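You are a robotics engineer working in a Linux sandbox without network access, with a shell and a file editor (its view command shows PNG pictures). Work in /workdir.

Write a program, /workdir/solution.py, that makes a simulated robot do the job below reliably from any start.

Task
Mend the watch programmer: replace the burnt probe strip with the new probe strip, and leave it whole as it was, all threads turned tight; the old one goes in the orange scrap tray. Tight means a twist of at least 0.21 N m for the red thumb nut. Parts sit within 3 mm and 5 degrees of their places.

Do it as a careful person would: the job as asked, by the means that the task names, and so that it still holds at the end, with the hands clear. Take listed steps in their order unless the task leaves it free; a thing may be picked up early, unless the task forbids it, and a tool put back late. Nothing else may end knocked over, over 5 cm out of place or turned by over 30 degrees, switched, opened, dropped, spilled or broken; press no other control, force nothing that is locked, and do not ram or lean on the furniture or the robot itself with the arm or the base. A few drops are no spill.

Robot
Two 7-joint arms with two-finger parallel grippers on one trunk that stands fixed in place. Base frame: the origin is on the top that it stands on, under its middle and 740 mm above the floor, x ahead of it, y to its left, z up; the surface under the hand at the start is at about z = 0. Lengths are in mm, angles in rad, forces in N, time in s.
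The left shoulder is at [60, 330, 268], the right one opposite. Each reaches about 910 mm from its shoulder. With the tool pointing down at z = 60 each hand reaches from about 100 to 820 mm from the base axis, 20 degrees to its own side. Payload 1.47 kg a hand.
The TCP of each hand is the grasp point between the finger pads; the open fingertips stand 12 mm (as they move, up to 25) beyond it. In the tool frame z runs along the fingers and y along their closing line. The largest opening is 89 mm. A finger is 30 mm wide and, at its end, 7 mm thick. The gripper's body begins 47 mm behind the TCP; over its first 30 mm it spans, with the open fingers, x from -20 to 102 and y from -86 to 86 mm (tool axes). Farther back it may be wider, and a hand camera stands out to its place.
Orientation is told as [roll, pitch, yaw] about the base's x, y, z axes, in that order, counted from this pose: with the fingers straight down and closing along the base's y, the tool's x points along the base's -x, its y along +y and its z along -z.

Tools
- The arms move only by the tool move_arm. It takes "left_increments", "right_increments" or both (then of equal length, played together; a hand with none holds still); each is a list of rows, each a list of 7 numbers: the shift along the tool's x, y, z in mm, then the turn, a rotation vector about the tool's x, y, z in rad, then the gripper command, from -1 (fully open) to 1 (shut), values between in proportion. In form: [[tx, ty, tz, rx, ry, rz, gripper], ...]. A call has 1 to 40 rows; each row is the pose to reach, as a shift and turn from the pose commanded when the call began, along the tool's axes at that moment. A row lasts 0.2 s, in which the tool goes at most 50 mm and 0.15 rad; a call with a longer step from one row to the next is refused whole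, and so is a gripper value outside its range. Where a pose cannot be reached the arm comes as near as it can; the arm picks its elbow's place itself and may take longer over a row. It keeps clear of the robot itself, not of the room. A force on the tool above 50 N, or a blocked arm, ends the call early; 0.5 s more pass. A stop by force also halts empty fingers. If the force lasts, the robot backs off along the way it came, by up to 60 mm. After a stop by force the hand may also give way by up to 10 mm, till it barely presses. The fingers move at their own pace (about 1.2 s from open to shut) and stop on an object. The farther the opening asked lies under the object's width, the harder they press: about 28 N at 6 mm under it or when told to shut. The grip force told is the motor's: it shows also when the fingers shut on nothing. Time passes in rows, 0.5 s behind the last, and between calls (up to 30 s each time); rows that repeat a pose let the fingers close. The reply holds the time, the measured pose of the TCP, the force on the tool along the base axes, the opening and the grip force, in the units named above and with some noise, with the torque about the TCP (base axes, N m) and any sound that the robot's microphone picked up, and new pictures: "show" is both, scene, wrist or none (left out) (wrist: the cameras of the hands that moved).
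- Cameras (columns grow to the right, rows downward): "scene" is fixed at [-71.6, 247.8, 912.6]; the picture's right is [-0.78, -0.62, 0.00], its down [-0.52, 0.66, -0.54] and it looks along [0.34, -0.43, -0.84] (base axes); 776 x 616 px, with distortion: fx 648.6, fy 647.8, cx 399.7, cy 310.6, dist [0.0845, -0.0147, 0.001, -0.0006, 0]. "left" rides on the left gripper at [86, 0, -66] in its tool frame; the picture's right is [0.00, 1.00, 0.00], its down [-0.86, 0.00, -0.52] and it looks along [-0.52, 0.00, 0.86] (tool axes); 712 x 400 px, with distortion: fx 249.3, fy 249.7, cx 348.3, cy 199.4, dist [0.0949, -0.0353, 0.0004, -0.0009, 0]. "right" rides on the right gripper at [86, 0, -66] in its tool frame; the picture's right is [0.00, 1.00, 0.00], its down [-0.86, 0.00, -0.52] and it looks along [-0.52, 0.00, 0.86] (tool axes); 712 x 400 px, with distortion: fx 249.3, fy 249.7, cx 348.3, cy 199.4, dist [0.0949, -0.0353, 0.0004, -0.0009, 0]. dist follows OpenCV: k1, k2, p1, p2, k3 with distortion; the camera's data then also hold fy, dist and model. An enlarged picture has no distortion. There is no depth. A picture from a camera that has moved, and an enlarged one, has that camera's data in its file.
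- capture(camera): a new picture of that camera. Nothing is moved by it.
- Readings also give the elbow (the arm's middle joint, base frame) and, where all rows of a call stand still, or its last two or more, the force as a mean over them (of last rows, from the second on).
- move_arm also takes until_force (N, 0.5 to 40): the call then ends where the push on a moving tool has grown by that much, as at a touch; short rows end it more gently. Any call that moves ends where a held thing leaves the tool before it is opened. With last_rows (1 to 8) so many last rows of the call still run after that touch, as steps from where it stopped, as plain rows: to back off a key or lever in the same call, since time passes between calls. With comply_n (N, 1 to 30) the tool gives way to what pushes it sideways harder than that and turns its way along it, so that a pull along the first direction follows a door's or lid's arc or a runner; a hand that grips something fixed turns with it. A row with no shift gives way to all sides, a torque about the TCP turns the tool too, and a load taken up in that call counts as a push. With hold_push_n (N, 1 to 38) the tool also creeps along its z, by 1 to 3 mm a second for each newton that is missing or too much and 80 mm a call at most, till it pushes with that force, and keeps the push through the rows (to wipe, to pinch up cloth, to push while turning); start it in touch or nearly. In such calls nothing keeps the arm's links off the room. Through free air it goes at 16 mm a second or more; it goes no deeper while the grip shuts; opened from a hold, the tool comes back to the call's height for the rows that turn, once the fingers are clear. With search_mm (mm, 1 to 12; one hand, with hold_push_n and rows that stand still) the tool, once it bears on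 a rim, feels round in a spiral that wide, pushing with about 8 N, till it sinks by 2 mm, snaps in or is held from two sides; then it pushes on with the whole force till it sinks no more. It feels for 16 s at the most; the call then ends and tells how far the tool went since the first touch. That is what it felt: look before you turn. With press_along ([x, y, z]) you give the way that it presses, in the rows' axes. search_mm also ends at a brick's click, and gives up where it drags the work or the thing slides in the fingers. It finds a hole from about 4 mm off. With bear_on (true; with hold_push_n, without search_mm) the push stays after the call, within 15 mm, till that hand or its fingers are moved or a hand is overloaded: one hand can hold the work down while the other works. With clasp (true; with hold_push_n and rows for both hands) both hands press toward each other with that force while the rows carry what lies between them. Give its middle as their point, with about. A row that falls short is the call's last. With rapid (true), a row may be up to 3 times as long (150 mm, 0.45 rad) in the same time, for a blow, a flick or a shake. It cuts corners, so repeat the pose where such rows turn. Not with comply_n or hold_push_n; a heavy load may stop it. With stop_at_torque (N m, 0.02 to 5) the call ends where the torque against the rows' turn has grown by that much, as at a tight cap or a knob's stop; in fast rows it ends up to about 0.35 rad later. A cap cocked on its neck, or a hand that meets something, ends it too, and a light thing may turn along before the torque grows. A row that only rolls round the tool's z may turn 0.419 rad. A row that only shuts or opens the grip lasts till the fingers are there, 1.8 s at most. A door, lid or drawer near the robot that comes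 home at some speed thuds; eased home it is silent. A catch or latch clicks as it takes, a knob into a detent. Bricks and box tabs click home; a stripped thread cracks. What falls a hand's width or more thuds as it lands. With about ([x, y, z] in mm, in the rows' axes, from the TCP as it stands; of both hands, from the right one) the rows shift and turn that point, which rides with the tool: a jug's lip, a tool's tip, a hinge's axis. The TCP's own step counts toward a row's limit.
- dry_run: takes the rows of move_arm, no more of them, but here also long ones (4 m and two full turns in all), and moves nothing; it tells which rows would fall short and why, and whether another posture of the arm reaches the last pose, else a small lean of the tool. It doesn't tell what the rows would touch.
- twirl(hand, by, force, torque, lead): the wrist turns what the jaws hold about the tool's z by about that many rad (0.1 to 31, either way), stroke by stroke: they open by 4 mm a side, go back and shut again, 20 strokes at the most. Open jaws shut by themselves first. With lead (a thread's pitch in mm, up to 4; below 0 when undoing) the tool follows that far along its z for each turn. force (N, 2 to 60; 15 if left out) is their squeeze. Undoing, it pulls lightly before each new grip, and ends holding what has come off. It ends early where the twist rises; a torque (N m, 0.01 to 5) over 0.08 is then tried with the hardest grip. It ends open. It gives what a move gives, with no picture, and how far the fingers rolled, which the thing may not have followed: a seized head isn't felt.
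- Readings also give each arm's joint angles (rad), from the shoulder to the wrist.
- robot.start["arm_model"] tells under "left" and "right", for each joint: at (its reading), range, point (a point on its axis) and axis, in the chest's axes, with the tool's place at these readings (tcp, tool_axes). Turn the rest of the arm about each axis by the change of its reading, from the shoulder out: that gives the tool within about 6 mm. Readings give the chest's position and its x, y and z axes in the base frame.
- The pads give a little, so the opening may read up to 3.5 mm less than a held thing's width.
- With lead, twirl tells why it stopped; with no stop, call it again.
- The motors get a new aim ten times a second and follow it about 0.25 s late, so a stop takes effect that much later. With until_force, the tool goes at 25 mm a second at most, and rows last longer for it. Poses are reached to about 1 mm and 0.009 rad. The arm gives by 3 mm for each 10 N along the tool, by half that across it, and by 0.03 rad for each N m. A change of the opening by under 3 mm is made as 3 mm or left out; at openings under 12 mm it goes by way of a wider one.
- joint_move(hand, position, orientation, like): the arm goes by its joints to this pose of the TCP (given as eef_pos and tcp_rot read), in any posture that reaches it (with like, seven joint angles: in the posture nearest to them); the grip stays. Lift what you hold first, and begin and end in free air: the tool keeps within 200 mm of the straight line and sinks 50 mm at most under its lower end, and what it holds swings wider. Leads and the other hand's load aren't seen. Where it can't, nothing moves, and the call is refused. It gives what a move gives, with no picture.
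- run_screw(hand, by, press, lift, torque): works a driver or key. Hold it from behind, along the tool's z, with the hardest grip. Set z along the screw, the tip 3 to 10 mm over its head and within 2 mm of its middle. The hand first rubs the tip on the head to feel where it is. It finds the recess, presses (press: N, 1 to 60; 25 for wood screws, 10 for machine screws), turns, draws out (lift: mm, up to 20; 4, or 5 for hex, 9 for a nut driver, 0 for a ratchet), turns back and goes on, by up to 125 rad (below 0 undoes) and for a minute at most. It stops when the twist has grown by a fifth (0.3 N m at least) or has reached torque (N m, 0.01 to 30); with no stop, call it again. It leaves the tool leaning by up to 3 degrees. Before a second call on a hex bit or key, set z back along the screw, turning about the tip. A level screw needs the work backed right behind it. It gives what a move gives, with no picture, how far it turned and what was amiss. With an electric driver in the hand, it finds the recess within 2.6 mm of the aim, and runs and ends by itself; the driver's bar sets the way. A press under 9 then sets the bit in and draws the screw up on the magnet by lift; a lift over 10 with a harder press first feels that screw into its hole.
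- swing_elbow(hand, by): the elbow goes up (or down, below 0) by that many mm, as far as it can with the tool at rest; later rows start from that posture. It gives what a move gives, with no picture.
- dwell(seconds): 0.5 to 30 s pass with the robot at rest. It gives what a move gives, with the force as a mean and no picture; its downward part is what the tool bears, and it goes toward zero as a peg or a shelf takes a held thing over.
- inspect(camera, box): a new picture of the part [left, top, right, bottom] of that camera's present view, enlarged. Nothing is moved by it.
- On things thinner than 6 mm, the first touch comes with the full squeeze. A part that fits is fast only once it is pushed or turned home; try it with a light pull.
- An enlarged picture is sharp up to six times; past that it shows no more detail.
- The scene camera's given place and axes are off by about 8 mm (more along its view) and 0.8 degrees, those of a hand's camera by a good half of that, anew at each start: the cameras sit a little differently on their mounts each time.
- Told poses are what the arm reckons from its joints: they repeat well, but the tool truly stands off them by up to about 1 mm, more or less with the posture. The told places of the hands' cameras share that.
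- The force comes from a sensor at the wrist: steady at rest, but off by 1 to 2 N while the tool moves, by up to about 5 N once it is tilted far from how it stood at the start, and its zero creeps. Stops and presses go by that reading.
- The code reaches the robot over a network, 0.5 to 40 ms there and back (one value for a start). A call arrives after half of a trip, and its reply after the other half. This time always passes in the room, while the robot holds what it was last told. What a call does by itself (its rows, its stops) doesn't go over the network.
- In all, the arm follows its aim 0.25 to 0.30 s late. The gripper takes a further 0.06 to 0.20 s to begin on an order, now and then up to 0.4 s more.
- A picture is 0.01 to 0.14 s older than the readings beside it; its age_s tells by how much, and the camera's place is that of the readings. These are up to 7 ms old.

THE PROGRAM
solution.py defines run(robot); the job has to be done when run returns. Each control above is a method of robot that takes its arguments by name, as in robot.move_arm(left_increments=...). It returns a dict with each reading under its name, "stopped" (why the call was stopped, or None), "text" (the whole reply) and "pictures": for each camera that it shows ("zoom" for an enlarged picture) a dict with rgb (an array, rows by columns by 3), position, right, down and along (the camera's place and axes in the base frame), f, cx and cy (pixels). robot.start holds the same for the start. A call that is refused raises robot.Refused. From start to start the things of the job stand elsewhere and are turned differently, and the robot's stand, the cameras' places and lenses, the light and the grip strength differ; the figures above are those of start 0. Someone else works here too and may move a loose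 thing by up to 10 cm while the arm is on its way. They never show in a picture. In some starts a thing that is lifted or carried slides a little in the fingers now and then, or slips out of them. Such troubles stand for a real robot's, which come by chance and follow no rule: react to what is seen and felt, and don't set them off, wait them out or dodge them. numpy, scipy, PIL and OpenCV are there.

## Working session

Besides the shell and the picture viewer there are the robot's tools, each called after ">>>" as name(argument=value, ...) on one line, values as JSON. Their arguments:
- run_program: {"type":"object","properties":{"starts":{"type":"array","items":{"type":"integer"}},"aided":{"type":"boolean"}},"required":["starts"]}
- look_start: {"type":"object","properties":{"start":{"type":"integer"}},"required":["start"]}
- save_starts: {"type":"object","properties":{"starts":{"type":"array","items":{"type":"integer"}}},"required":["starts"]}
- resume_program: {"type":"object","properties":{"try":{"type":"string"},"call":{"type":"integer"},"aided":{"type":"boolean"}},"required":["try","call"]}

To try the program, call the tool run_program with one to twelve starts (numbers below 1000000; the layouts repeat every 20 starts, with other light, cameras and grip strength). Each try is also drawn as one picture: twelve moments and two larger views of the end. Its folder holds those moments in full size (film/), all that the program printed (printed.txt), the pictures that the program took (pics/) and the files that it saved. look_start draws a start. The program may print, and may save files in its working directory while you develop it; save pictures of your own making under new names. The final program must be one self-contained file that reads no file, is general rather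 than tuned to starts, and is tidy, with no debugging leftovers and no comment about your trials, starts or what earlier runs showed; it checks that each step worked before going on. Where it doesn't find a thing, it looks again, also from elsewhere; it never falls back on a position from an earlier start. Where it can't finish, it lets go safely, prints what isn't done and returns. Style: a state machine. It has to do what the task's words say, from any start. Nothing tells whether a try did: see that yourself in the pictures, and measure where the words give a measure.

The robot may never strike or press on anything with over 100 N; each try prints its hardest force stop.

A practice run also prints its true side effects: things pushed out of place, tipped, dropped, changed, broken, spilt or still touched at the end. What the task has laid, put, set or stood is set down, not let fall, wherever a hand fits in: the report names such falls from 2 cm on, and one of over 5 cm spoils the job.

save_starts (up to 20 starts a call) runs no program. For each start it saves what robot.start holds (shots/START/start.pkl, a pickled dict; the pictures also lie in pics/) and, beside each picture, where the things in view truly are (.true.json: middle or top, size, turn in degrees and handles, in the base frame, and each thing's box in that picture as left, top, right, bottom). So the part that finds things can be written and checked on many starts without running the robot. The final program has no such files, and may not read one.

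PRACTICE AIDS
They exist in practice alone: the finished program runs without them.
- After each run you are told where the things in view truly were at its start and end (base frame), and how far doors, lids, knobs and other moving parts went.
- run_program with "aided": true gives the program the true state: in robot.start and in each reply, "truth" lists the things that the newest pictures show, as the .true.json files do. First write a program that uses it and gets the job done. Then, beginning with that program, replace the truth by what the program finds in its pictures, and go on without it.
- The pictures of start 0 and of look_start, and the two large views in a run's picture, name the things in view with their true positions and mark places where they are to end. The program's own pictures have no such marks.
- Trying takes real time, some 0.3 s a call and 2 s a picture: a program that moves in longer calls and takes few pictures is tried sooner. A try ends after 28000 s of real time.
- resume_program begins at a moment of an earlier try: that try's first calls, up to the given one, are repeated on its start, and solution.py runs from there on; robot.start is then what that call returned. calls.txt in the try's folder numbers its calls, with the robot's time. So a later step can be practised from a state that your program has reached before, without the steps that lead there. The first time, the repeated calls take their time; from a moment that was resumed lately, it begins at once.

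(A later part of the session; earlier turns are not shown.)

```bash
cd /workdir; sed -n 1,420p src/70_job*.py
```

```text
# ---------------------------------------------------------------- the job

TRANSIT = 350.0          # the TCP's height for moves over the leaflet
PARKED, LOOKOUTS = 620.0, (480.0, 580.0, 400.0)
TRAY_FLOOR = 4.0
HEAD_DOWN = 2.6          # a nut that leans more can be righted from any side
NEARLY_SHUT = 3.0
STUD_NECK = 16.0         # a stud's threaded end; below it the stud is thicker
IN_HAND = (0.3, 1, 3, 0.002, 0.03, 0.01)    # how far a part may shift and turn between the pads
NEST_PLAY = (3.5, 3.5, 6, 0.1, 0.1, 0.1)    # how far off a module in its nest may seem
TIGHT = 0.35             # N m; the job asks for 0.21
SETBACKS_A_STEP, PLANS_A_STEP = 7, 16
ALL_ROUND = (-2.1, -0.7, 0.7, 2.1)
VIEWPOINTS = ((60, 0), (30, 0), (0, 0), (-30, 0), (110, 0), (30, 110), (30, -110), (160, 0), (110, 110), (110, -110))
NUT_SIDES = (np.arange(14) + 0.5) * np.pi / 7
NUT_IN_HAND = (1.5, 1.5, 1.0, 0.01, 0.01, 0.1)
PROBES = ((0, 0), (1, 0), (-1, 0), (2, 0), (-2, 0), (0, 1), (0, -1), (1.2, 1.2), (-1.2, -1.2), (-1.2, 1.2), (1.2, -1.2))


class State(enum.Enum):
    SURVEY = enum.auto()
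    CALIBRATE = enum.auto()
    ALLOT = enum.auto()
    NEXT = enum.auto()
    COUNT = enum.auto()
    PLAN = enum.auto()
    SIGHT = enum.auto()
    GRASP = enum.auto()
    PICK_UP = enum.auto()
    MAKE_ROOM = enum.auto()
    PUSH = enum.auto()
    TURN_OVER = enum.auto()
    UNSCREW = enum.auto()
    LIFT = enum.auto()
    CARRY = enum.auto()
    ENTER = enum.auto()
    CENTRE = enum.auto()
    LOWER = enum.auto()
    SCREW = enum.auto()
    TIGHTEN = enum.auto()
    RELEASE = enum.auto()
    VERIFY = enum.auto()
    RECOVER = enum.auto()
    FIND = enum.auto()
    SEARCH = enum.auto()
    INSPECT = enum.auto()
    WITHDRAW = enum.auto()
    END = enum.auto()


class Job:
    """The state machine. Each state is the method of its name, and gives the next state."""

    def __init__(self, robot):
        self.robot = robot
        self.arms = [Arm(robot, "left"), Arm(robot, "right")]
        first, second = (Part(f"{side} thumb nut", NUT, shift(x, 0, 84), Place.SEAT)
                         for side, x in (("left", -STUD_X), ("right", STUD_X)))
        self.bar = bar = Part("clamp bar", BAR, shift(z=66), Place.SEAT)
        self.plate = plate = Part("nest plate", PLATE, shift(z=47), Place.SEAT)
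        burnt = Part("burnt probe strip", BURNT_STRIP, shift(z=35), Place.SEAT)
        self.new = Part("new probe strip", STRIP, shift(z=35), Place.TABLE)
        self.modules = [Part(f"watch module {k}", MODULE, shift(x, 0, 8), Place.SEAT, plate)
                        for k, x in enumerate(NESTS_X, 1)]
        self.room = Room(self.arms, [first, second, bar, plate, burnt, self.new, *self.modules])
        self.steps = [Step(part, Place.TABLE) for part in (first, second, bar, plate)] + [Step(burnt, Place.TRAY)]
        self.steps += [Step(part, Place.SEAT) for part in (self.new, plate, bar, first, second)]
        # The bar rocks on the modules, so the nuts are drawn up in turns, with the bar level.
        self.steps += [Step(second, Place.SEAT, SEATED, slack=0.8), Step(first, Place.SEAT, SEATED),
                       Step(second, Place.SEAT, TIGHT), Step(first, Place.SEAT, TIGHT)]
        self.views = []
        self.device_for = {}     # the programmer's pose as each arm reckons it
        self.parked = set()
        self.lost = []           # parts that have to be looked for
        self.cleared = set()     # pairs of a part and a neighbour that was taken out of its way
        self.fall = None         # where the last part slipped out
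        self.counts_due = 0      # after a fall, how often the modules are checked at the most
        self.setbacks = self.plans = 0
        self.arm = self.part = self.target = None
        self.held = None         # the part's pose in the tool's frame
        self.seen = None         # the same as the camera makes it out, which is a little off in height and pitch
        self.clarity = 0.0       # the share of its edges that the camera made out then
        self.goal = None         # the pose that it is to be brought to
        self.holding = False

    def run(self):
        state = State.SURVEY
        while state is not State.END:
            state = self.advance(state)

    def advance(self, state):
        """Do one state. A refused call, or a picture with nothing in it to reckon with, is a setback too."""
        try:
            return getattr(self, state.name.lower())()
        except (Setback, self.robot.Refused, ValueError) as trouble:
            print(f"Setback in {state.name}: {trouble}")
            self.setbacks += 1
            if isinstance(trouble, Slipped) and self.holding:
                self.fall = self.part.pose = self.arm.pose @ self.held
                self.holding, self.counts_due = False, 3
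                if self.part is self.plate:
                    self.plate.kind = BARE_PLATE
            if state is State.WITHDRAW:
                return State.END
            return State.WITHDRAW if self.setbacks > 2 * SETBACKS_A_STEP else State.RECOVER

    # ------------------------------------------------------------ getting about

    @staticmethod
    def lookout(arm, z):
        """A pose high before the arm's base, with the camera looking down on the table."""
        return downward(*arm.base, z, 0) @ shift(x=210) @ spin(y=0.4)

    def above(self, arm, pose):
        """The pose at the height for long moves that lies nearest to straight above this one."""
        spoke, reach = pose[:2, 3] - arm.base, apart(pose, arm.base)
        poses = np.array([downward(*(arm.base + spoke * np.clip(reach, least, 560) / reach), TRANSIT, heading(pose))
                          for least in range(200, 440, 40)])
        return poses[self.room.cramp(arm, poses).argmin()]

    def park(self, arm):
        if arm not in self.parked:
            if arm.aim[2, 3] < TRANSIT - 5:
                clear = at_height(arm.aim, max(arm.aim[2, 3], 200))
                with contextlib.suppress(OutOfReach):
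                    arm.follow(line(arm.aim, clear) + line(clear, self.above(arm, arm.aim)))
            arm.jump(self.lookout(arm, PARKED))
            self.parked.add(arm)

    def travel(self, goal):
        """Bring the working hand to a pose in free air, with the other arm out of the way."""
        self.park(self.room.other(self.arm))
        if self.arm.is_wound_up and not self.holding:
            self.park(self.arm)
        self.steer(self.arm, goal)

    def steer(self, arm, goal):
        if arm in self.parked:
            self.parked.remove(arm)
            arm.jump(self.above(arm, goal))
        load, balls = self.part if self.holding and arm is self.arm else None, hand_balls(arm.opening)
        if load:
            balls = np.vstack([balls, load_balls(load.kind, self.held)])
        way = self.room.route(arm, arm.aim, goal, balls, load)
        if way is None:
            arm.beyond.append(goal)
            raise OutOfReach(f"the {arm.side} hand has no clear way")
        legs = zip([arm.aim] + way[1], way[1])
        poses = [pose for leg in legs for pose in line(*leg, 30 if load else 45, 0.145)] + [goal]
        arm.venture(poses, self.room.is_by_wall(arm))

    def easiest(self, poses, reluctance=0.7):
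        """Of these poses in free air the one that suits the working arm best, the earlier the better; or None."""
        cost = self.room.strain(self.arm, np.array(poses), self.arm.opening, self.room.fixtures())
        cost += reluctance * np.arange(len(poses))
        return poses[cost.argmin()] if np.isfinite(cost.min()) else None

    def overview(self, z):
        """Pictures of the whole table from both hands at this height: of its front part and of its back part."""
        views = []
        for arm in sorted(self.arms, key=lambda each: each is not self.arm):
            self.park(arm)
        for arm in self.arms:
            arm.jump(self.lookout(arm, z))
            for pitch in (0, 0.28):
                arm.glide(arm.aim @ spin(y=pitch), rest=1)
                views.append(arm.look())
                if arm.camera.table is None:
                    arm.camera.table = table_colour(views[-1])
            arm.jump(self.lookout(arm, PARKED))
        return views

    def views_from(self, choices):
        """The working hand's views, each from the easiest of some poses, as far as it reaches them."""
        views = []
        for poses in choices:
            if (pose := self.easiest(poses)) is not None:
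                with contextlib.suppress(OutOfReach):
                    self.travel(pose)
                    views.append(self.arm.look())
        return views

    def views_round(self, centre, rolls):
        """Views of a place from above, one for each roll."""
        azimuths = self.arm.bearing(centre) + np.array(rolls)
        return self.views_from([downward(*centre[:2, 3], z, azimuth) @ shift(*step) for step in VIEWPOINTS]
                               for azimuth, z in zip(azimuths, itertools.cycle((230, 190))))

    def views_close(self):
        """Views straight down on the nuts, from where the hand will be when it brings the long parts."""
        ends = [self.room.device @ spin(z=side) for side in (0, np.pi)]
        poses = [downward(*(end @ shift(x=40))[:2, 3], 135, heading(end)) for end in ends]
        return self.views_from([pose] for pose in sorted(poses, key=self.arm.roll, reverse=True))

    # ------------------------------------------------------------ getting to know the table

    def survey(self):
        """Find the programmer, the leaflet, the tray and the new strip."""
        room, self.views = self.room, []
        for z in LOOKOUTS:
            self.views += self.overview(z)
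            score, device = NUT_PAIR.find(self.views, room.chart)
            room.device = device if inverse(device)[1, 3] < 0 else device @ spin(z=np.pi)
            if min(score, self.find_surroundings()) > 0.35:
                return State.CALIBRATE
        raise Setback("not all things of the job are in sight")

    def find_surroundings(self):
        room = self.room
        leaflet_score, room.leaflet = find_leaflet(self.views, room.device)
        tray_score, room.tray = find_tray(self.views, room.chart)
        strip_score, self.new.pose = STRIP.blot.find(self.views, room.chart, blinds=room.blinds(self.new))
        room.map_table(self.views)
        return min(leaflet_score, tray_score, strip_score)

    def calibrate(self):
        """Each hand looks at the programmer from all round, to learn how its camera sits and where the studs are."""
        room = self.room
        for self.arm in [arm for arm in self.arms if arm not in self.device_for]:
            views = self.views_round(room.device, np.array(ALL_ROUND) + 0.15 * self.setbacks)
            if len(views) < 2:
                raise Setback(f"the {self.arm.side} hand can't look at the programmer")
            self.arm.camera.error = np.zeros(6)
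            pose, share = calibrate(views, room.device, self.arm.camera)
            if share < 0.5:
                raise Setback(f"the {self.arm.side} camera doesn't make out the programmer")
            room.device = pose
            self.device_for[self.arm], _ = refine(whole_shape(), pose, views + 2 * self.views_close(),
                                                  (3, 3, 0, 0, 0, 0.02), camera=self.arm.camera)
            print("   near", self.arm.camera.error[:3], (1000 * self.arm.camera.error[3:]).round(), self.device_for[self.arm][:2, 3], heading(self.device_for[self.arm]))
        self.find_surroundings()
        for part in room.parts:
            if part.place is Place.SEAT and not part.carrier:
                part.pose = room.device @ part.seat
        return State.ALLOT

    def allot(self):
        """Keep the nearest free places on the table for the long parts."""
        for self.part in (self.plate, self.bar):
            if self.choose_grip(Place.TABLE):
                self.room.taken.append((self.part, (self.goal, *self.part.kind.box, 8)))
        return State.NEXT

    # ------------------------------------------------------------ planning a step

    def next(self):
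        """Take up the first step that is not done."""
        while self.steps and self.steps[0].done:
            print(f"Done: {self.steps.pop(0)}.")
            self.setbacks = self.plans = 0
        if not self.steps:
            return State.INSPECT
        self.part = self.lost[0] if self.lost else self.steps[0].part
        if self.lost:
            return State.FIND
        is_at_modules = any(step.part.carrier for step in self.steps)
        if self.counts_due and self.bar.place is Place.TABLE and self.part.place and not is_at_modules:
            return State.COUNT
        return State.PLAN if self.plans < PLANS_A_STEP else State.WITHDRAW

    def count(self):
        """See whether the modules lie in their nests. Those that don't go back there by way of the table."""
        self.part = plate = self.plate
        views = self.survey_near(plate.pose)
        pose, share = fit(BARE_PLATE, self.pose_for(self.arm), views, (3, 3, 0, 0, 0, 0.02), (2, 2, 0, 0, 0, 0.02))
        if share < 0.45:
            raise Setback(f"the {plate.name} isn't where it was")
        self.counts_due -= 1
        for module in self.modules:
            nest = pose @ module.seat
            seen, share = fit(MODULE, raised(nest, 1), views, (4.5, 4.5, 1.5, 0, 0, 0.15), (2, 2, 1.5, 0.1, 0.1, 0.1))
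            off = inverse(nest) @ seen
            print("   nest %.2f" % share, off[:3, 3], rotvec(off[:3, :3]))
            is_in = share > FAIR_FIT and np.all(np.abs(np.r_[off[:3, 3], rotvec(off[:3, :3])]) < NEST_PLAY)
            module.place = Place.SEAT if is_in or not self.counts_due else None
            module.pose = nest if module.place else seen if share > GOOD_FIT else None
        astray = [module for module in self.modules if not module.place]
        self.lost = [module for module in astray if module.pose is None]
        self.steps[:0] = [Step(module, place) for place in (Place.TABLE, Place.SEAT) for module in astray]
        plate.pose, plate.kind = pose, BARE_PLATE if astray else PLATE
        if not astray:
            self.counts_due = 0
            for module in self.modules:
                module.pose = None
        return State.NEXT

    def seat_for(self, arm):
        return (self.part.carrier.pose if self.part.carrier else self.device_for[arm]) @ self.part.seat

    def pose_for(self, arm):
        return self.seat_for(arm) if self.part.place is Place.SEAT else self.part.pose

    def on_stud(self, pose):
        return self.part.kind is NUT and not self.part.lean and apart(pose, self.room.device @ self.part.seat) < 4

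    def is_askew(self):
        """Whether the part lies as it fell, in none of its places."""
        return self.part.place is None and not self.on_stud(self.part.pose)

    def sense(self):
        """Which way the present step turns a nut that is on its stud."""
        return DO_UP if self.steps[0].twist and self.part.place is Place.SEAT else UNDO

    def stroke_window(self, arm):
        """The middle of the best range of rolls for turning the nut on its stud, and what it costs."""
        middles, seat = np.linspace(-0.8, 0.8, 9), self.seat_for(arm)
        costs = [self.room.strain(arm, np.array([self.at_stud(arm, seat, middle + roll)
                                                 for roll in np.linspace(-STROKE / 2, STROKE / 2, 9)]),
                                  self.part.opening, self.room.fixtures()).max() for middle in middles]
        return middles[np.argmin(costs)], min(costs)

    @staticmethod
    def at_stud(arm, nut, roll):
        return downward(*nut[:2, 3], nut[2, 3] + NUT.grip_height, arm.bearing(nut) + roll)

    def grips(self, arm, target):
        """The ways to hold the part on its way to the target: its pose in the tool's frame, and what that costs."""
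        pose = self.pose_for(arm)
        if self.on_stud(pose):
            roll, cost = self.stroke_window(arm)
            return [(inverse(self.at_stud(arm, pose, roll - self.sense() * STROKE / 2)) @ pose, cost)]
        ways = self.tipped_grips(arm) if self.part.lean else self.upright_grips(target)
        place = self.room.place_under(pose)
        at = None if place is Place.SEAT and self.part.place is not Place.SEAT else place
        obstacles = self.room.fixtures() + self.room.things(self.part, at)
        strains = self.room.strain(arm, np.array([pose @ way for way, _ in ways]), self.part.opening, obstacles)
        return [(inverse(way), cost + strain) for (way, cost), strain in zip(ways, strains)]

    def has_grip(self):
        return any(np.isfinite(cost) for arm in self.arms for _, cost in self.grips(arm, Place.TABLE))

    def upright_grips(self, target):
        """The tool's poses on a part that stands on its foot, each with its cost.

        To get it out of a tight spot, a long part may be taken far from its middle; but not the loaded plate.
        """
        kind, places = self.part.kind, self.part.kind.grip_places
        if not kind.is_small and (self.is_askew() or self.part.place is target):
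            places = [x for x in kind.places_round(0) if kind is not PLATE or abs(x) <= 40]
        return [(downward(0, 0, kind.grip_height, side) @ shift(x), 0.4 * rank)
                for side in (NUT_SIDES if kind is NUT else (0, np.pi)) for rank, x in enumerate(places)]

    def tipped_grips(self, arm):
        """The same for a part that has tipped over. Best are the grips with which it can be righted."""
        kind, lean = self.part.kind, self.part.lean
        if kind.is_small:
            sides = [0] if lean < HEAD_DOWN else NUT_SIDES if kind is NUT else np.arange(4) * np.pi / 2
            plain = itertools.product(np.arange(24) * np.pi / 12, (0, 7, -7))
            return ([(spin(z=side) @ pitched(PITCH_RANGE[0]), 0) for side in sides]
                    + [(spin(z=side) @ shift(x) @ pitched(0), 25 + abs(x)) for side, x in plain])
        height = max(apply(kind.lie(lean), kind.size[2] / 2 * UP)[2] + OVERHAND, 26)
        faces_away = {side: arm.mirror * np.sin(lean) * np.cos(side) > 0.5 for side in (0, np.pi)}
        return [(downward(0, 0, height, side) @ shift(x), 0.4 * rank + 4 * faces_away[side])
                for side in faces_away for rank, x in enumerate(kind.places_round(HANDS_APART / 2))]

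    def goals(self, arm, held, start, target):
        """Poses of the part at the target, and what each costs the arm with the part held like this."""
        room, kind = self.room, self.part.kind
        if target is Place.TABLE:
            poses, costs = room.parking(arm, self.part, held, start)
            return [(poses[k], costs[k]) for k in np.argsort(costs)[:40:4]]
        home = raised(room.tray, TRAY_FLOOR) if target is Place.TRAY else self.seat_for(arm)
        if kind is NUT:
            roll, cost = self.stroke_window(arm)
            return [(flat(*home[:3, 3], heading(self.at_stud(arm, home, roll + STROKE / 2) @ held)), cost)]
        poses = [home @ spin(z=2 * np.pi * k / kind.symmetry) for k in range(kind.symmetry)]
        obstacles = room.fixtures() + room.things(self.part, target)
        return list(zip(poses, room.strain(arm, np.array(poses) @ inverse(held), self.part.opening, obstacles)))

    def righted(self, held):
        """The same grip for setting the part down: a hand that leant back over a small part then leans forward."""
        if self.part.kind.is_small and self.part.lean and held[0, 2] < -0.1:
            return inverse(pitched(min(self.part.lean + PITCH_RANGE[0], PITCH_RANGE[1])))
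        return held

    def choose(self, grips, target):
        """Settle on the one of these grips (arm, held, cost, tool pose) that has the best way to the target."""
        part, best = self.part, np.inf
        options = [(cost + more, arm, held, tool, goal) for arm, held, cost, tool in grips
                   for goal, more in self.goals(arm, self.righted(held), tool, target) if np.isfinite(more)]
        for cost, arm, held, tool, goal in sorted(options, key=lambda option: option[0]):
            balls = np.vstack([hand_balls(part.kind.size[1]), load_balls(part.kind, self.righted(held))])
            if cost < best and (way := self.room.route(arm, tool, goal @ inverse(self.righted(held)), balls, part)):
                if cost + way[0] < best:
                    best, self.arm, self.held, self.goal, self.target = cost + way[0], arm, held, goal, target
        return best < np.inf

    def choose_anew(self, target):
        """With the part in hand, settle on a goal at the target."""
        return self.choose([(self.arm, self.held, 0, self.arm.aim)], target)

    def choose_grip(self, target):
        """Settle on the arm, the grip and the goal at the target. Tells whether there are any."""
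        grips = [(arm, held, cost + 0.3 * (arm is not self.arm), self.pose_for(arm) @ inverse(held))
                 for arm in self.arms for held, cost in self.grips(arm, target) if np.isfinite(cost)]
        grips.sort(key=lambda grip: grip[2])
        if target is Place.TABLE:
            return any(self.choose(grips[first:first + 4], target) for first in (0, 4, 8))
        return self.choose(grips, target)

    def is_nest_shut_in(self):
        """Whether the part is a module whose plate lies where no hand gets at its nest."""
        plate, held = self.part.carrier, inverse(downward(0, 0, MODULE.grip_height, 0))
        return plate and plate.place is Place.TABLE and all(
            np.isinf(cost) for arm in self.arms for _, cost in self.goals(arm, held, None, Place.SEAT))

    def plan(self):
        """A part goes by the table if it lies askew, or if no arm reaches both it and its place."""
        self.plans += 1
        target = Place.TABLE if self.is_askew() and self.steps[0].place is Place.SEAT else self.steps[0].place
        if target is Place.SEAT and self.is_nest_shut_in() and self.clear_away([self.plate]):
            return State.NEXT
        if self.choose_grip(target) or self.choose_grip(Place.TABLE):
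            return State.SIGHT
        if self.part.place is not Place.SEAT:
            return State.MAKE_ROOM
        raise Setback(f"no hand can take the {self.part.name} to its place")
```

```bash
cd /workdir; sed -n 421,830p src/70_job*.py
```

```text
    # ------------------------------------------------------------ seeing the part

    def hover(self, tool):
        """Where the hand looks from at a part that it grips with this pose: if it can, so that it sees both ends."""
        kind = self.part.kind
        above = raised(downward(*tool[:3, 3], heading(tool)), 50 if kind.is_small else 95)
        best = self.easiest([above @ shift(max(kind.size[0] / 2 - 96 + self.held[0, 3], 0)), above], reluctance=5)
        return above if best is None else best

    def look_twice(self):
        """The hand's view from where it is, and one from a step aside, which gives depth."""
        arm = self.arm
        views = [arm.look()]
        aside = self.easiest([arm.aim @ shift(*step) for step in ((0, 60, -10), (0, -60, -10), (-50, 0, -10))])
        if aside is not None:
            arm.glide(aside, rest=1)
            views.append(arm.look())
        return views

    def locate(self, views, guess, reach=0):
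        """The part near the guess in a hand's views, or within reach of it by its colour; None if it isn't there.

        One view can't tell how high the part lies, so it is taken to lie as high as the guess.
        """
        kind, room, guesses, depth = self.part.kind, self.room, [guess], len(views) > 1
        if reach:
            score, spot = kind.blot.find(views, Chart.around(guess, reach + kind.size[0] / 2),
                                         blinds=room.blinds(self.part, Place.TRAY))
            if score > 0.3 and (apart(spot, guess) > 10 or abs(spot[:3, 0] @ guess[:3, 1]) > 0.06):
                guesses.append(levelled(facing_like(spot, guess), TRAY_FLOOR * (room.place_under(spot) is Place.TRAY)))
        fits = []
        for each in guesses:
            if self.on_stud(each):
                spans, freedom = (1.5, 1.5, 3 * depth, 0, 0, 0), (0.7, 0.7, 3 * depth, 0, 0, 0.1)
            elif each[2, 3] > TRAY_FLOOR + 2:
                spans = (3, 3, 4.5 * depth, 0, 0.035 * depth, 0.012)
                freedom = (2, 2, 3 * depth, 0.02 * depth, 0.02 * depth, 0.02)
            else:
                spans, freedom = (12, 7.5, 0, 0, 0, 0.06 * (kind is not NUT)), (3, 3, 0, 0, 0, 0.1)
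            fits.append(fit(kind, each, views, spans, freedom))
        pose, share = max(fits, key=lambda pair: pair[1])
        return pose if share > max(GOOD_FIT - 0.03 * self.setbacks, 0.45) else None

    def note(self, pose):
        """Keep the part's pose, and the place that it is in with that pose."""
        part, room = self.part, self.room
        place, feet = room.place_under(pose), apply(pose, part.kind.underside)
        floor = TRAY_FLOOR * (place is Place.TRAY)
        is_flat = feet[:, 2].max() < floor + 6 and tilt(pose) < 0.22
        off = apply(inverse(self.seat_for(self.arm)) @ pose, part.kind.ends)
        if place is Place.SEAT or np.abs(off.mean(0)).max() < 5:
            place = Place.SEAT
            print("   off", off.round(1).tolist())
            is_low = off[:, 2].max() < (NEST_PLAY[2] if part.carrier else 4)
            is_in = is_low and not part.lean and max(abs(off[:, 0].mean()), *np.abs(off[:, 1])) < 3
        elif place is Place.TRAY and self.steps[0].place is Place.TRAY:
            is_in = np.all(np.abs(apply(inverse(room.tray), feet)) < (120, 50, 25))
        else:
            is_in = is_flat and not part.lean
        part.pose, part.place = levelled(pose, floor) if is_flat else pose, place if is_in else None

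    def sight(self):
        """Look at the part from above the planned grip."""
        arm, part = self.arm, self.part
        guess = self.pose_for(arm)
        self.travel(self.hover(guess @ inverse(self.held)))
        if self.is_askew():
            return State.PICK_UP
        pose = self.locate([arm.look()], guess, 130 * (self.room.place_under(guess) is not Place.SEAT))
        if pose is None:
            raise Setback(f"the {part.name} isn't where it was")
        if self.on_stud(pose):
            pose = frame(pose[:3, 3], guess[:3, :3])
        self.note(pose)
        return State.NEXT if apart(pose, guess) > 12 or abs(wrap(heading(pose) - heading(guess))) > 0.2 else State.GRASP

    # ------------------------------------------------------------ taking it

    def approach(self):
        """Bring the open fingers to just above the part. Gives the tool's pose for the grip."""
        arm, tool = self.arm, self.part.pose @ inverse(self.held)
        arm.try_out([raised(tool, 30), tool])
        arm.opening = self.part.opening
        arm.glide(tool @ shift(z=-45))
        arm.settle(tool @ shift(z=-22))
        return tool

    def pick_up(self):
        """Take a part that lies askew. A small one that has tipped over is turned toward upright on its way."""
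        arm, part, tool = self.arm, self.part, self.approach()
        if arm.glide(tool, step=3.5, until_force=6):
            if arm.pose[2, 3] > tool[2, 3] + 7:
                raise Setback(f"the fingers meet something beside the {part.name}")
            arm.glide(raised(arm.aim, finger_length(0) - finger_length(arm.width)))    # they grow longer as they shut
        arm.grip(NEARLY_SHUT)
        if not NEARLY_SHUT + 3 < arm.width < part.kind.size[1] + 10:
            raise Setback(f"the fingers don't have the {part.name}")
        self.held, self.clarity, self.holding = self.righted(inverse(arm.pose) @ part.pose), 0.0, True
        return State.LIFT

    def clear_away(self, neighbours):
        """Put in a step that takes one of these out of the part's way. Tells whether a hand can take any."""
        part = self.part
        for self.part in [each for each in neighbours if (part, each) not in self.cleared]:
            if self.choose_grip(Place.TABLE):
                self.cleared.add((part, self.part))
                hemmed_in = self.part if self.part is part.carrier else part
                self.room.taken.append((part, (hemmed_in.pose, *hemmed_in.kind.box, 50)))
                self.part.is_in_the_way = True
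                self.steps.insert(0, Step(self.part, Place.TABLE))
                return True
        self.part = part
        return False

    def make_room(self):
        """Where no hand gets a grip on a part, have a neighbour taken away, or push the part into the open."""
        with supposing(self.room.neighbours(self.part, 45), pose=None):
            is_hemmed_in = self.has_grip()
        if (is_hemmed_in or not self.best_push()) and self.clear_away(self.room.neighbours(self.part, 110)):
            return State.NEXT
        return State.PUSH

    def best_push(self):
        """The best push after which a hand can take the part: the arm, and the tool's first and last pose; or None."""
        ways = [(*way, arm) for arm in self.arms for way in self.room.pushes(arm, self.part)]
        for _, start, end, stance, arm in sorted(ways, key=lambda way: way[0]):
            with supposing([self.part], pose=stance):
                if self.has_grip():
                    return arm, start, end
        return None

    def push(self):
        """Push the part into the open with the shut fingers. The hand may lean, to get behind it."""
        if not (way := self.best_push()):
            raise Setback(f"no hand gets at the {self.part.name}")
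        self.arm, start, end = way
        arm = self.arm
        self.travel(erect(start))
        arm.try_out([raised(start, 110), start, end])
        arm.grip(0)
        arm.glide(raised(start, 110), step=25)
        arm.settle(raised(start, 30))
        is_stopped = arm.glide(start, step=3, until_force=4)
        if not is_stopped:
            arm.glide(end, step=5, until_force=8)
            self.part.pose = shift(*(arm.pose - start)[:2, 3]) @ self.part.pose
            arm.follow(line(arm.aim, start, step=4)[:2])
        arm.glide(raised(arm.aim, 110), step=10)
        arm.glide(erect(arm.aim), step=25)
        arm.grip(self.part.opening)
        if is_stopped:
            arm.beyond.append(start)
            raise Setback(f"the fingers meet something beside the {self.part.name}")
        return State.FIND

    def turn_over(self):
        """Hand a long part that has tipped over to the other arm, which takes it a quarter turn farther round."""
        giver, taker, part = self.arm, self.room.other(self.arm), self.part
        body = self.held @ part.kind.lie(part.lean)
        along, _, depth = apply(body, part.kind.size[2] / 2 * UP)
        grip = shift(HANDS_APART * np.sign(along), 0, depth) @ spin(x=-giver.mirror * np.pi / 2) @ shift(z=-OVERHAND)
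        stances = {lean: inverse(grip) @ body @ inverse(part.kind.lie(lean)) for lean in QUARTER_LEANS}
        lean = max(stances, key=lambda each: tilt(stances[each]))
        offer = self.room.meeting(giver, grip, load_balls(part.kind, body), part)
        self.travel(offer)
        taker.opening = part.kind.breadth(lean) + 22
        try:
            self.steer(taker, offer @ grip @ shift(z=-STAND_OFF))
            taker.settle(giver.pose @ grip @ shift(z=-50))
            if taker.glide(giver.pose @ grip, step=4, until_force=7):
                raise Setback(f"the {taker.side} fingers meet the {part.name}")
            taker.grip(NEARLY_SHUT)
            if not NEARLY_SHUT + 3 < taker.width < part.kind.breadth(lean) + 3:
                raise Setback(f"the {taker.side} fingers don't get the {part.name}")
            self.arm, self.held, part.lean = taker, stances[lean], lean
        finally:
            free = self.room.other(self.arm)
            free.grip(free.width + 22)
            free.glide(free.aim @ shift(z=-STAND_OFF), step=25)
        if not self.choose_anew(Place.TABLE):
            raise Setback(f"there is no room to lay the {part.name} down")
        return State.CARRY

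    def grasp(self):
        arm, part, kind, tool = self.arm, self.part, self.part.kind, self.approach()
        pose = self.locate([arm.look()], part.pose)
        if pose is None or apart(pose, part.pose) > 4:
            raise Setback(f"the {part.name} is no longer under the hand")
        if arm.glide(tool, step=3.5, until_force=7) and arm.pose[2, 3] > tool[2, 3] + 2:
            raise Setback(f"the fingers meet something beside the {part.name}")
        arm.grip(kind.squeeze)
        if not kind.is_between(arm.width):
            raise Setback(f"the fingers don't have the {part.name}")
        if self.on_stud(part.pose) and self.sense() == DO_UP:
            return State.TIGHTEN
        self.learn_hold()
        if self.on_stud(part.pose):
            return State.UNSCREW
        self.holding, part.place = True, None
        return State.LIFT

    def learn_hold(self):
        """See how the part sits in the fingers while it still rests, as its height and pitch are known then."""
        arm, kind = self.arm, self.part.kind
        views, guess = [arm.look()], self.held.copy()
        guess[[0, 2], 3] = (inverse(arm.pose) @ self.part.pose)[[0, 2], 3]
        pose, _ = fit(kind, arm.pose @ guess, views, (0, 0, 0, 0, 0, 0) if kind is not NUT else (3, 3, 0, 0, 0, 0),
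                      (0.05, 1, 0, 0, 0, 0.01) if kind is not NUT else (1.5, 1.5, 0, 0, 0, 0.1))
        seen, self.clarity = refine(kind.shape, pose, views, IN_HAND if kind is not NUT else NUT_IN_HAND)
        print("   seen %.2f" % self.clarity, (inverse(pose) @ seen)[:3, 3])
        if kind is NUT:
            pose[:3, :3] = seen[:3, :3] = (arm.pose @ guess)[:3, :3]
        self.held, self.seen = inverse(arm.pose) @ pose, inverse(arm.pose) @ seen

    def wrench(self, nut):
        return Wrench(self.arm, nut, self.part.seat[2, 3], self.stroke_window(self.arm)[0])

    def unscrew(self):
        self.part.place, self.part.twist = None, 0.0
        self.wrench(self.part.pose).run_off()
        self.holding = True
        return State.LIFT

    def lift(self):
        """Draw the part straight up, clear of what it stands in."""
        arm, part = self.arm, self.part
        foot = arm.pose @ self.held
        clear = {Place.SEAT: part.seat[2, 3] + part.kind.entry + 6, Place.TRAY: 40, Place.TABLE: 12}
        rise = max(clear[self.room.place_under(foot)] - apply(foot, part.kind.ends)[:, 2].min(), 3)
        if arm.glide(raised(arm.aim, rise), step=5, until_force=15):
            part.pose, self.holding = arm.pose @ self.held, False
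            raise Setback(f"the {part.name} sticks")
        self.check_hold()
        return State.TURN_OVER if part.needs_turning_over and not self.setbacks > SETBACKS_A_STEP else State.CARRY

    def check_hold(self):
        """See whether the part has slid in the fingers."""
        arm, kind = self.arm, self.part.kind
        if arm.width < arm.opening + 3:
            raise Slipped(f"the {self.part.name} has left the fingers")
        if not self.clarity:
            return
        views, guess = [arm.look()], arm.pose @ self.seen
        if kind is NUT:
            pose, share = fit(kind, guess, views, (4.5, 4.5, 0, 0, 0, 0), NUT_IN_HAND)
            pose[:3, :3] = guess[:3, :3]
        else:
            pose, share = refine(kind.shape, guess, views, IN_HAND)
            pads = arm.pose @ shift(z=finger_length(arm.width) - 10)
            for sideways, swing in itertools.product((0, 12), (0, 0.16, -0.16, 0.32, -0.32, 0.48, -0.48)):
                if share < (0.7 if sideways else 0.9) * self.clarity:
                    sunk = pads @ shift(z=4.5) @ spin(y=swing) @ inverse(pads) @ guess
                    slid, more = fit(kind, sunk, views, (sideways, 0, 4.5, 0, 0.08, 0), IN_HAND)
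                    pose, share = (slid, more) if more > share + 0.05 else (pose, share)
        print("   share %.2f of %.2f" % (share, self.clarity))
        if share < 0.7 * self.clarity:
            self.clarity = 0
            raise Setback(f"the {self.part.name} isn't seen in the fingers as it was")
        seen = inverse(arm.pose) @ pose
        self.seen, self.held = seen, seen @ inverse(self.seen) @ self.held
        if self.target is Place.SEAT and tilt(spin(x=np.pi) @ self.held) > 0.12:
            raise Setback(f"the {self.part.name} has swung in the fingers")

    # ------------------------------------------------------------ bringing it and setting it down

    def carry(self):
        """Bring the part over its goal."""
        self.bring()
        if self.target is Place.TRAY and not self.is_over_tray():
            self.aim_at_tray()
            self.bring()
        return State.ENTER if self.target is Place.SEAT else State.LOWER

    def bring(self):
        height = self.part.kind.entry + 12 if self.target is Place.SEAT else CARRY_FLOOR
        height = TRAY_BOX[1][2] + MARGIN if self.target is Place.TRAY else height
        self.travel(raised(self.goal, height) @ inverse(self.held))
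        self.check_hold()

    def held_view(self):
        view = self.arm.look()
        view.blinds.append((self.arm.pose @ self.held @ self.part.kind.lie(self.part.lean), *self.part.kind.box))
        return view

    def is_over_tray(self):
        """Whether the tray's rim shows all round the part in the hand."""
        _, share = fit_tray(self.room.tray, [self.held_view()], reach=12)
        print("   over tray %.2f" % share)
        return share > 0.5

    def note_tray(self, views):
        """See where the tray stands now. Tells whether it was seen."""
        room = self.room
        score, pose = find_tray(views, Chart.around(room.tray, 300))
        print("   tray", round(score, 2), pose[:2, 3], heading(pose))
        room.tray = pose if score > 0.45 else room.tray
        return score > 0.45

    def aim_at_tray(self):
        """Look for the tray from beside its place, where the strip in the hand doesn't hide it."""
        tool = raised(self.goal @ inverse(self.held), 130)
        sides = [tool @ shift(45, y) @ spin(z=roll) for roll in (0, 0.6, -0.6) for y in (-120, 120)]
        while (pose := self.easiest(sides)) is not None:
            sides = [side for side in sides if side is not pose]
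            self.travel(pose)
            if self.note_tray([self.held_view()]) or self.note_tray([each.look() for each in self.parked]):
                if self.choose_anew(Place.TRAY) or self.choose_anew(Place.TABLE):
                    return
                break
        raise Setback("the hand doesn't get over the tray")

    def enter(self):
        """Feel the part onto the ends of its studs or between its brackets."""
        arm, kind = self.arm, self.part.kind
        if kind is NUT:
            return self.enter_nut()
        height, inside = kind.entry, max(kind.entry - 9, 2)
        for probe in PROBES:
            goal = self.goal @ shift(*probe)
            tool = goal @ inverse(self.held)
            arm.settle(raised(tool, height + 4))
            arm.sink(tool[2, 3] + inside - 3, step=1.0, force=3)
            print("   probe", probe, (arm.pose - tool)[:3, 3].round(1), arm.force, arm.torque)
            height = arm.pose[2, 3] - tool[2, 3]
            if height < inside:
                self.goal = goal
                return State.CENTRE if kind.entry > STUD_NECK else State.LOWER
            arm.glide(raised(arm.aim, 5), rest=1)
            self.check_hold()
        raise Setback(f"the {self.part.name} doesn't go in")

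    def centre(self):
        """The studs are thicker below their ends, so feel out the middle of the play before going down."""
        arm = self.arm
        level, neck = arm.aim[2, 3], (self.goal @ inverse(self.held))[2, 3] + self.part.kind.entry - STUD_NECK
        for _ in range(5):
            middle = arm.feel_play(at_height(arm.aim, level), reach=3.2)
            print("   centre", (inverse(self.goal) @ middle @ self.held)[:2, 3], wrap(heading(middle @ self.held) - heading(self.goal)) * 1000)
            arm.settle(middle)
            self.goal = at_height(middle @ self.held, self.goal[2, 3])
            arm.sink(neck - 7, step=1.0, force=3)
            print("   neck", round(arm.pose[2, 3] - neck, 1))
            if arm.pose[2, 3] < neck - 4.5:
                return State.LOWER
        raise Setback(f"the {self.part.name} doesn't go down its studs")

    def enter_nut(self):
        arm, tool = self.arm, self.goal @ inverse(self.held)
        arm.settle(raised(tool, NUT.entry + 3))
        if not arm.glide(raised(tool, THREAD_LENGTH - 4), step=1.0, until_force=3):
            raise Setback(f"the {self.part.name} misses its stud")
        touch = arm.pose[2, 3] - tool[2, 3]
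        if touch > THREAD_LENGTH + 1.5:
            arm.feel_in(push=5, reach=5)
        height = arm.pose[2, 3] - tool[2, 3]
        print("   nut", round(touch, 1), round(height, 1), (arm.pose - tool)[:2, 3], arm.force)
        if height > max(THREAD_LENGTH + 3, touch - 4.5):
            raise Setback(f"the {self.part.name} doesn't go onto its stud")
        return State.SCREW

    def lower(self):
        """Feel the part down till it rests."""
        arm, tool = self.arm, self.goal @ inverse(self.held)
        if self.target is not Place.SEAT:
            arm.glide(raised(tool, arm.aim[2, 3] - tool[2, 3]))
        arm.sink(tool[2, 3] + 8, step=4, force=5)
        arm.sink(tool[2, 3] - 7, step=1.0, force=3)
        print("   down", (arm.pose - tool)[:3, 3].round(1), arm.force, arm.torque)
        if arm.pose[2, 3] > tool[2, 3] + 10:
            if self.target is Place.TABLE:
                self.room.taken.append((None, (self.goal, *self.part.kind.box, 0)))
            raise Setback(f"the {self.part.name} stops short of its place")
        if self.target is Place.SEAT:
            self.check_hold()
            print("   ends", apply(inverse(self.goal) @ arm.pose @ self.held, self.part.kind.ends)[:, 2])
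        return State.RELEASE

    def screw(self):
        """Start the nut on its thread and run it down."""
        wrench = self.wrench(self.arm.pose @ self.held)
        wrench.catch()
        self.part.pose, self.holding = self.goal, False
        wrench.run_on()
        return State.RELEASE

    def tighten(self):
        step, nut = self.steps[0], self.part
        wrench = self.wrench(nut.pose)
        wrench.seat()
        if step.twist > SEATED:
            twist = wrench.tighten(step.twist)
            print(f"The {nut.name} stands {twist:.2f} N m.")
            if twist < 0.75 * step.twist:
                raise Setback(f"the {nut.name} doesn't get tight")
        if step.slack:
            wrench.regrip(UNDO)
            wrench.turn(UNDO * step.slack, step=0.1)
        nut.twist = step.twist
        return State.RELEASE

    def release(self):
        arm = self.arm
        self.part.pose, self.part.is_in_the_way, self.holding = self.goal, False, False
        arm.grip(self.part.opening)
        clear, above = raised(arm.aim, 25), self.hover(arm.aim)
        with contextlib.suppress(OutOfReach):
            arm.follow(line(arm.aim, clear, 12) + line(clear, above) + [above])
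        return State.VERIFY if self.clarity else State.FIND

    def verify(self):
```

```bash
cd /workdir; sed -n 831,1200p src/70_job*.py
```

```text
        """See that the part lies where it was meant to."""
        part = self.part
        views = self.look_twice() if self.target is Place.SEAT else [self.arm.look()]
        if self.target is Place.TRAY:
            self.note_tray(views)
        pose = self.locate(views, part.pose)
        if pose is not None:
            self.note(pose)
        if pose is None or part.place is not self.target:
            raise Setback(f"the {part.name} isn't seen {self.target.value}")
        return State.NEXT

    # ------------------------------------------------------------ after a setback

    def recover(self):
        """Try again with the part in hand, or set it down; with an empty hand, get clear and look for it."""
        arm, given_up = self.arm, self.setbacks > SETBACKS_A_STEP
        if self.part is None:
            return State.WITHDRAW if self.setbacks > 2 else State.SURVEY
        if self.holding and self.setbacks <= SETBACKS_A_STEP + 2:
            self.choose_anew(Place.TABLE)
            return State.LIFT
        if self.holding:
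            self.holding = False
            arm.sink(self.part.kind.grip_height - 7, step=2, force=4)
        if arm not in self.parked:
            arm.grip(self.part.opening)
            with contextlib.suppress(OutOfReach):
                arm.glide(at_height(arm.aim, max(arm.aim[2, 3], 150)), step=12, rest=1)
        return State.WITHDRAW if given_up else State.FIND

    def survey_near(self, centre):
        """Views of a place from all round, by the arm that suits it, or else by the other."""
        last = self.arm
        for self.arm in sorted(self.arms, key=lambda arm: abs(apart(centre, arm.base) - 330) + 60 * (arm is not last)):
            views = self.views_round(centre, np.array(ALL_ROUND) + 0.15 * (self.setbacks - 1))
            if len(views) > 1:
                break
        return views

    def examine(self, centre, first=True):
        """Look at a place from all round. Tells whether the part is near there, and notes how it lies."""
        part, room, views = self.part, self.room, self.survey_near(centre)
        if len(views) < 2:
            return False
        kind, volume = part.kind, room.volume(centre, views, part)
        ways = list(seek_small(kind, volume) if kind.is_small
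                    else seek_long(kind, volume, self.seat_for(self.arm), room.nooks(part)))
        for each in sorted(ways, key=lambda way: -way[0])[:3]: print("   way", round(each[0]), room.likelihood(part, *each[1:]), each[1][:3, 3], round(np.degrees(heading(each[1]))), round(tilt(each[1]), 2), round(each[2], 1))
        if not ways:
            return False
        _, stance, part.lean = max(ways, key=lambda way: way[0] * room.likelihood(part, *way[1:]))
        self.note(stance if part.lean else facing_like(stance, part.pose))
        self.lost = [each for each in self.lost if each is not part]
        return self.examine(stance, first=False) if first and apart(stance, centre) > 80 else True

    def find(self):
        """Look for the part round where it was last. A fallen plate may have strewn its modules over the table."""
        if self.part.kind is BARE_PLATE:
            self.room.map_table(self.overview(LOOKOUTS[0]))
        if self.part.pose is None:
            self.part.pose = levelled(self.fall, 0)
        return State.NEXT if self.examine(self.part.pose) else State.SEARCH

    def search(self):
        """Look for the part all over the table, and then closely at the likeliest places."""
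        part, room = self.part, self.room
        spots = [part.kind.blot.find([view], room.chart, blinds=room.blinds(part))
                 for view in self.overview(LOOKOUTS[self.setbacks % len(LOOKOUTS)])]
        spots.sort(key=lambda spot: -spot[0])
        places = [pose for score, pose in spots if score > 0.25] + [room.device, room.tray]
        for k, place in enumerate(places):
            if all(apart(place, other) > 80 for other in places[:k]) and self.examine(place):
                return State.NEXT
        raise Setback(f"the {part.name} is nowhere to be seen")

    # ------------------------------------------------------------ the end

    def inspect(self):
        """A last look at the whole programmer."""
        views = self.views_round(self.room.device, (-0.7, 0.7))
        _, share = refine(whole_shape(), self.device_for[self.arm], views, (1, 1, 1, 0, 0, 0.005))
        print("   whole", share)
        print("The programmer is whole again." if share > 0.5 else "The programmer doesn't look as it did.")
        return State.WITHDRAW

    def withdraw(self):
        for step in self.steps:
            print(f"Not done: {step}.")
        for arm in sorted(self.arms, key=lambda each: each is not self.arm):
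            self.park(arm)
        return State.END


def run(robot):
    Job(robot).run()
```

```bash
cd /workdir; sed -n 518,548p runs/073_start173/calls.txt | cut -c1-260; grep -n "way\|  0\.[0-9]* [0-9]* " runs/073_start173/printed.txt | head -60; ls runs/073_start173 runs/073_start173/film
```

```text
518 1537.7 s move_arm
519 1538.7 s move_arm
520 1539.7 s move_arm
521 1541.7 s move_arm
522 1543.1 s move_arm
523 1544.3 s move_arm
524 1545.7 s move_arm
525 1546.5 s move_arm
526 1547.8 s move_arm
527 1550.5 s move_arm
528 1551.7 s move_arm
529 1552.9 s move_arm
530 1554.7 s move_arm
531 1557.3 s move_arm
532 1557.3 s capture
533 1561.3 s move_arm
534 1561.3 s capture
535 1565.2 s move_arm
536 1565.2 s capture
537 1569.2 s move_arm
538 1569.2 s capture
539 1599.3 s move_arm
540 1599.3 s dry_run
541 1600.5 s move_arm
542 1601.6 s move_arm
543 1602.6 s move_arm
544 1603.6 s move_arm
545 1605.6 s move_arm
546 1607.0 s move_arm
547 1608.2 s move_arm
548 1609.6 s move_arm
runs/073_start173:
calls.txt
film
film.png
joints.pkl
log.txt
pics
printed.txt
solution.py
states.pkl

runs/073_start173/film:
00_0s.png
01_56s.png
02_97s.png
03_157s.png
04_226s.png
05_362s.png
06_536s.png
07_857s.png
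08_1013s.png
09_1267s.png
10_1535s.png
11_1808s.png
```

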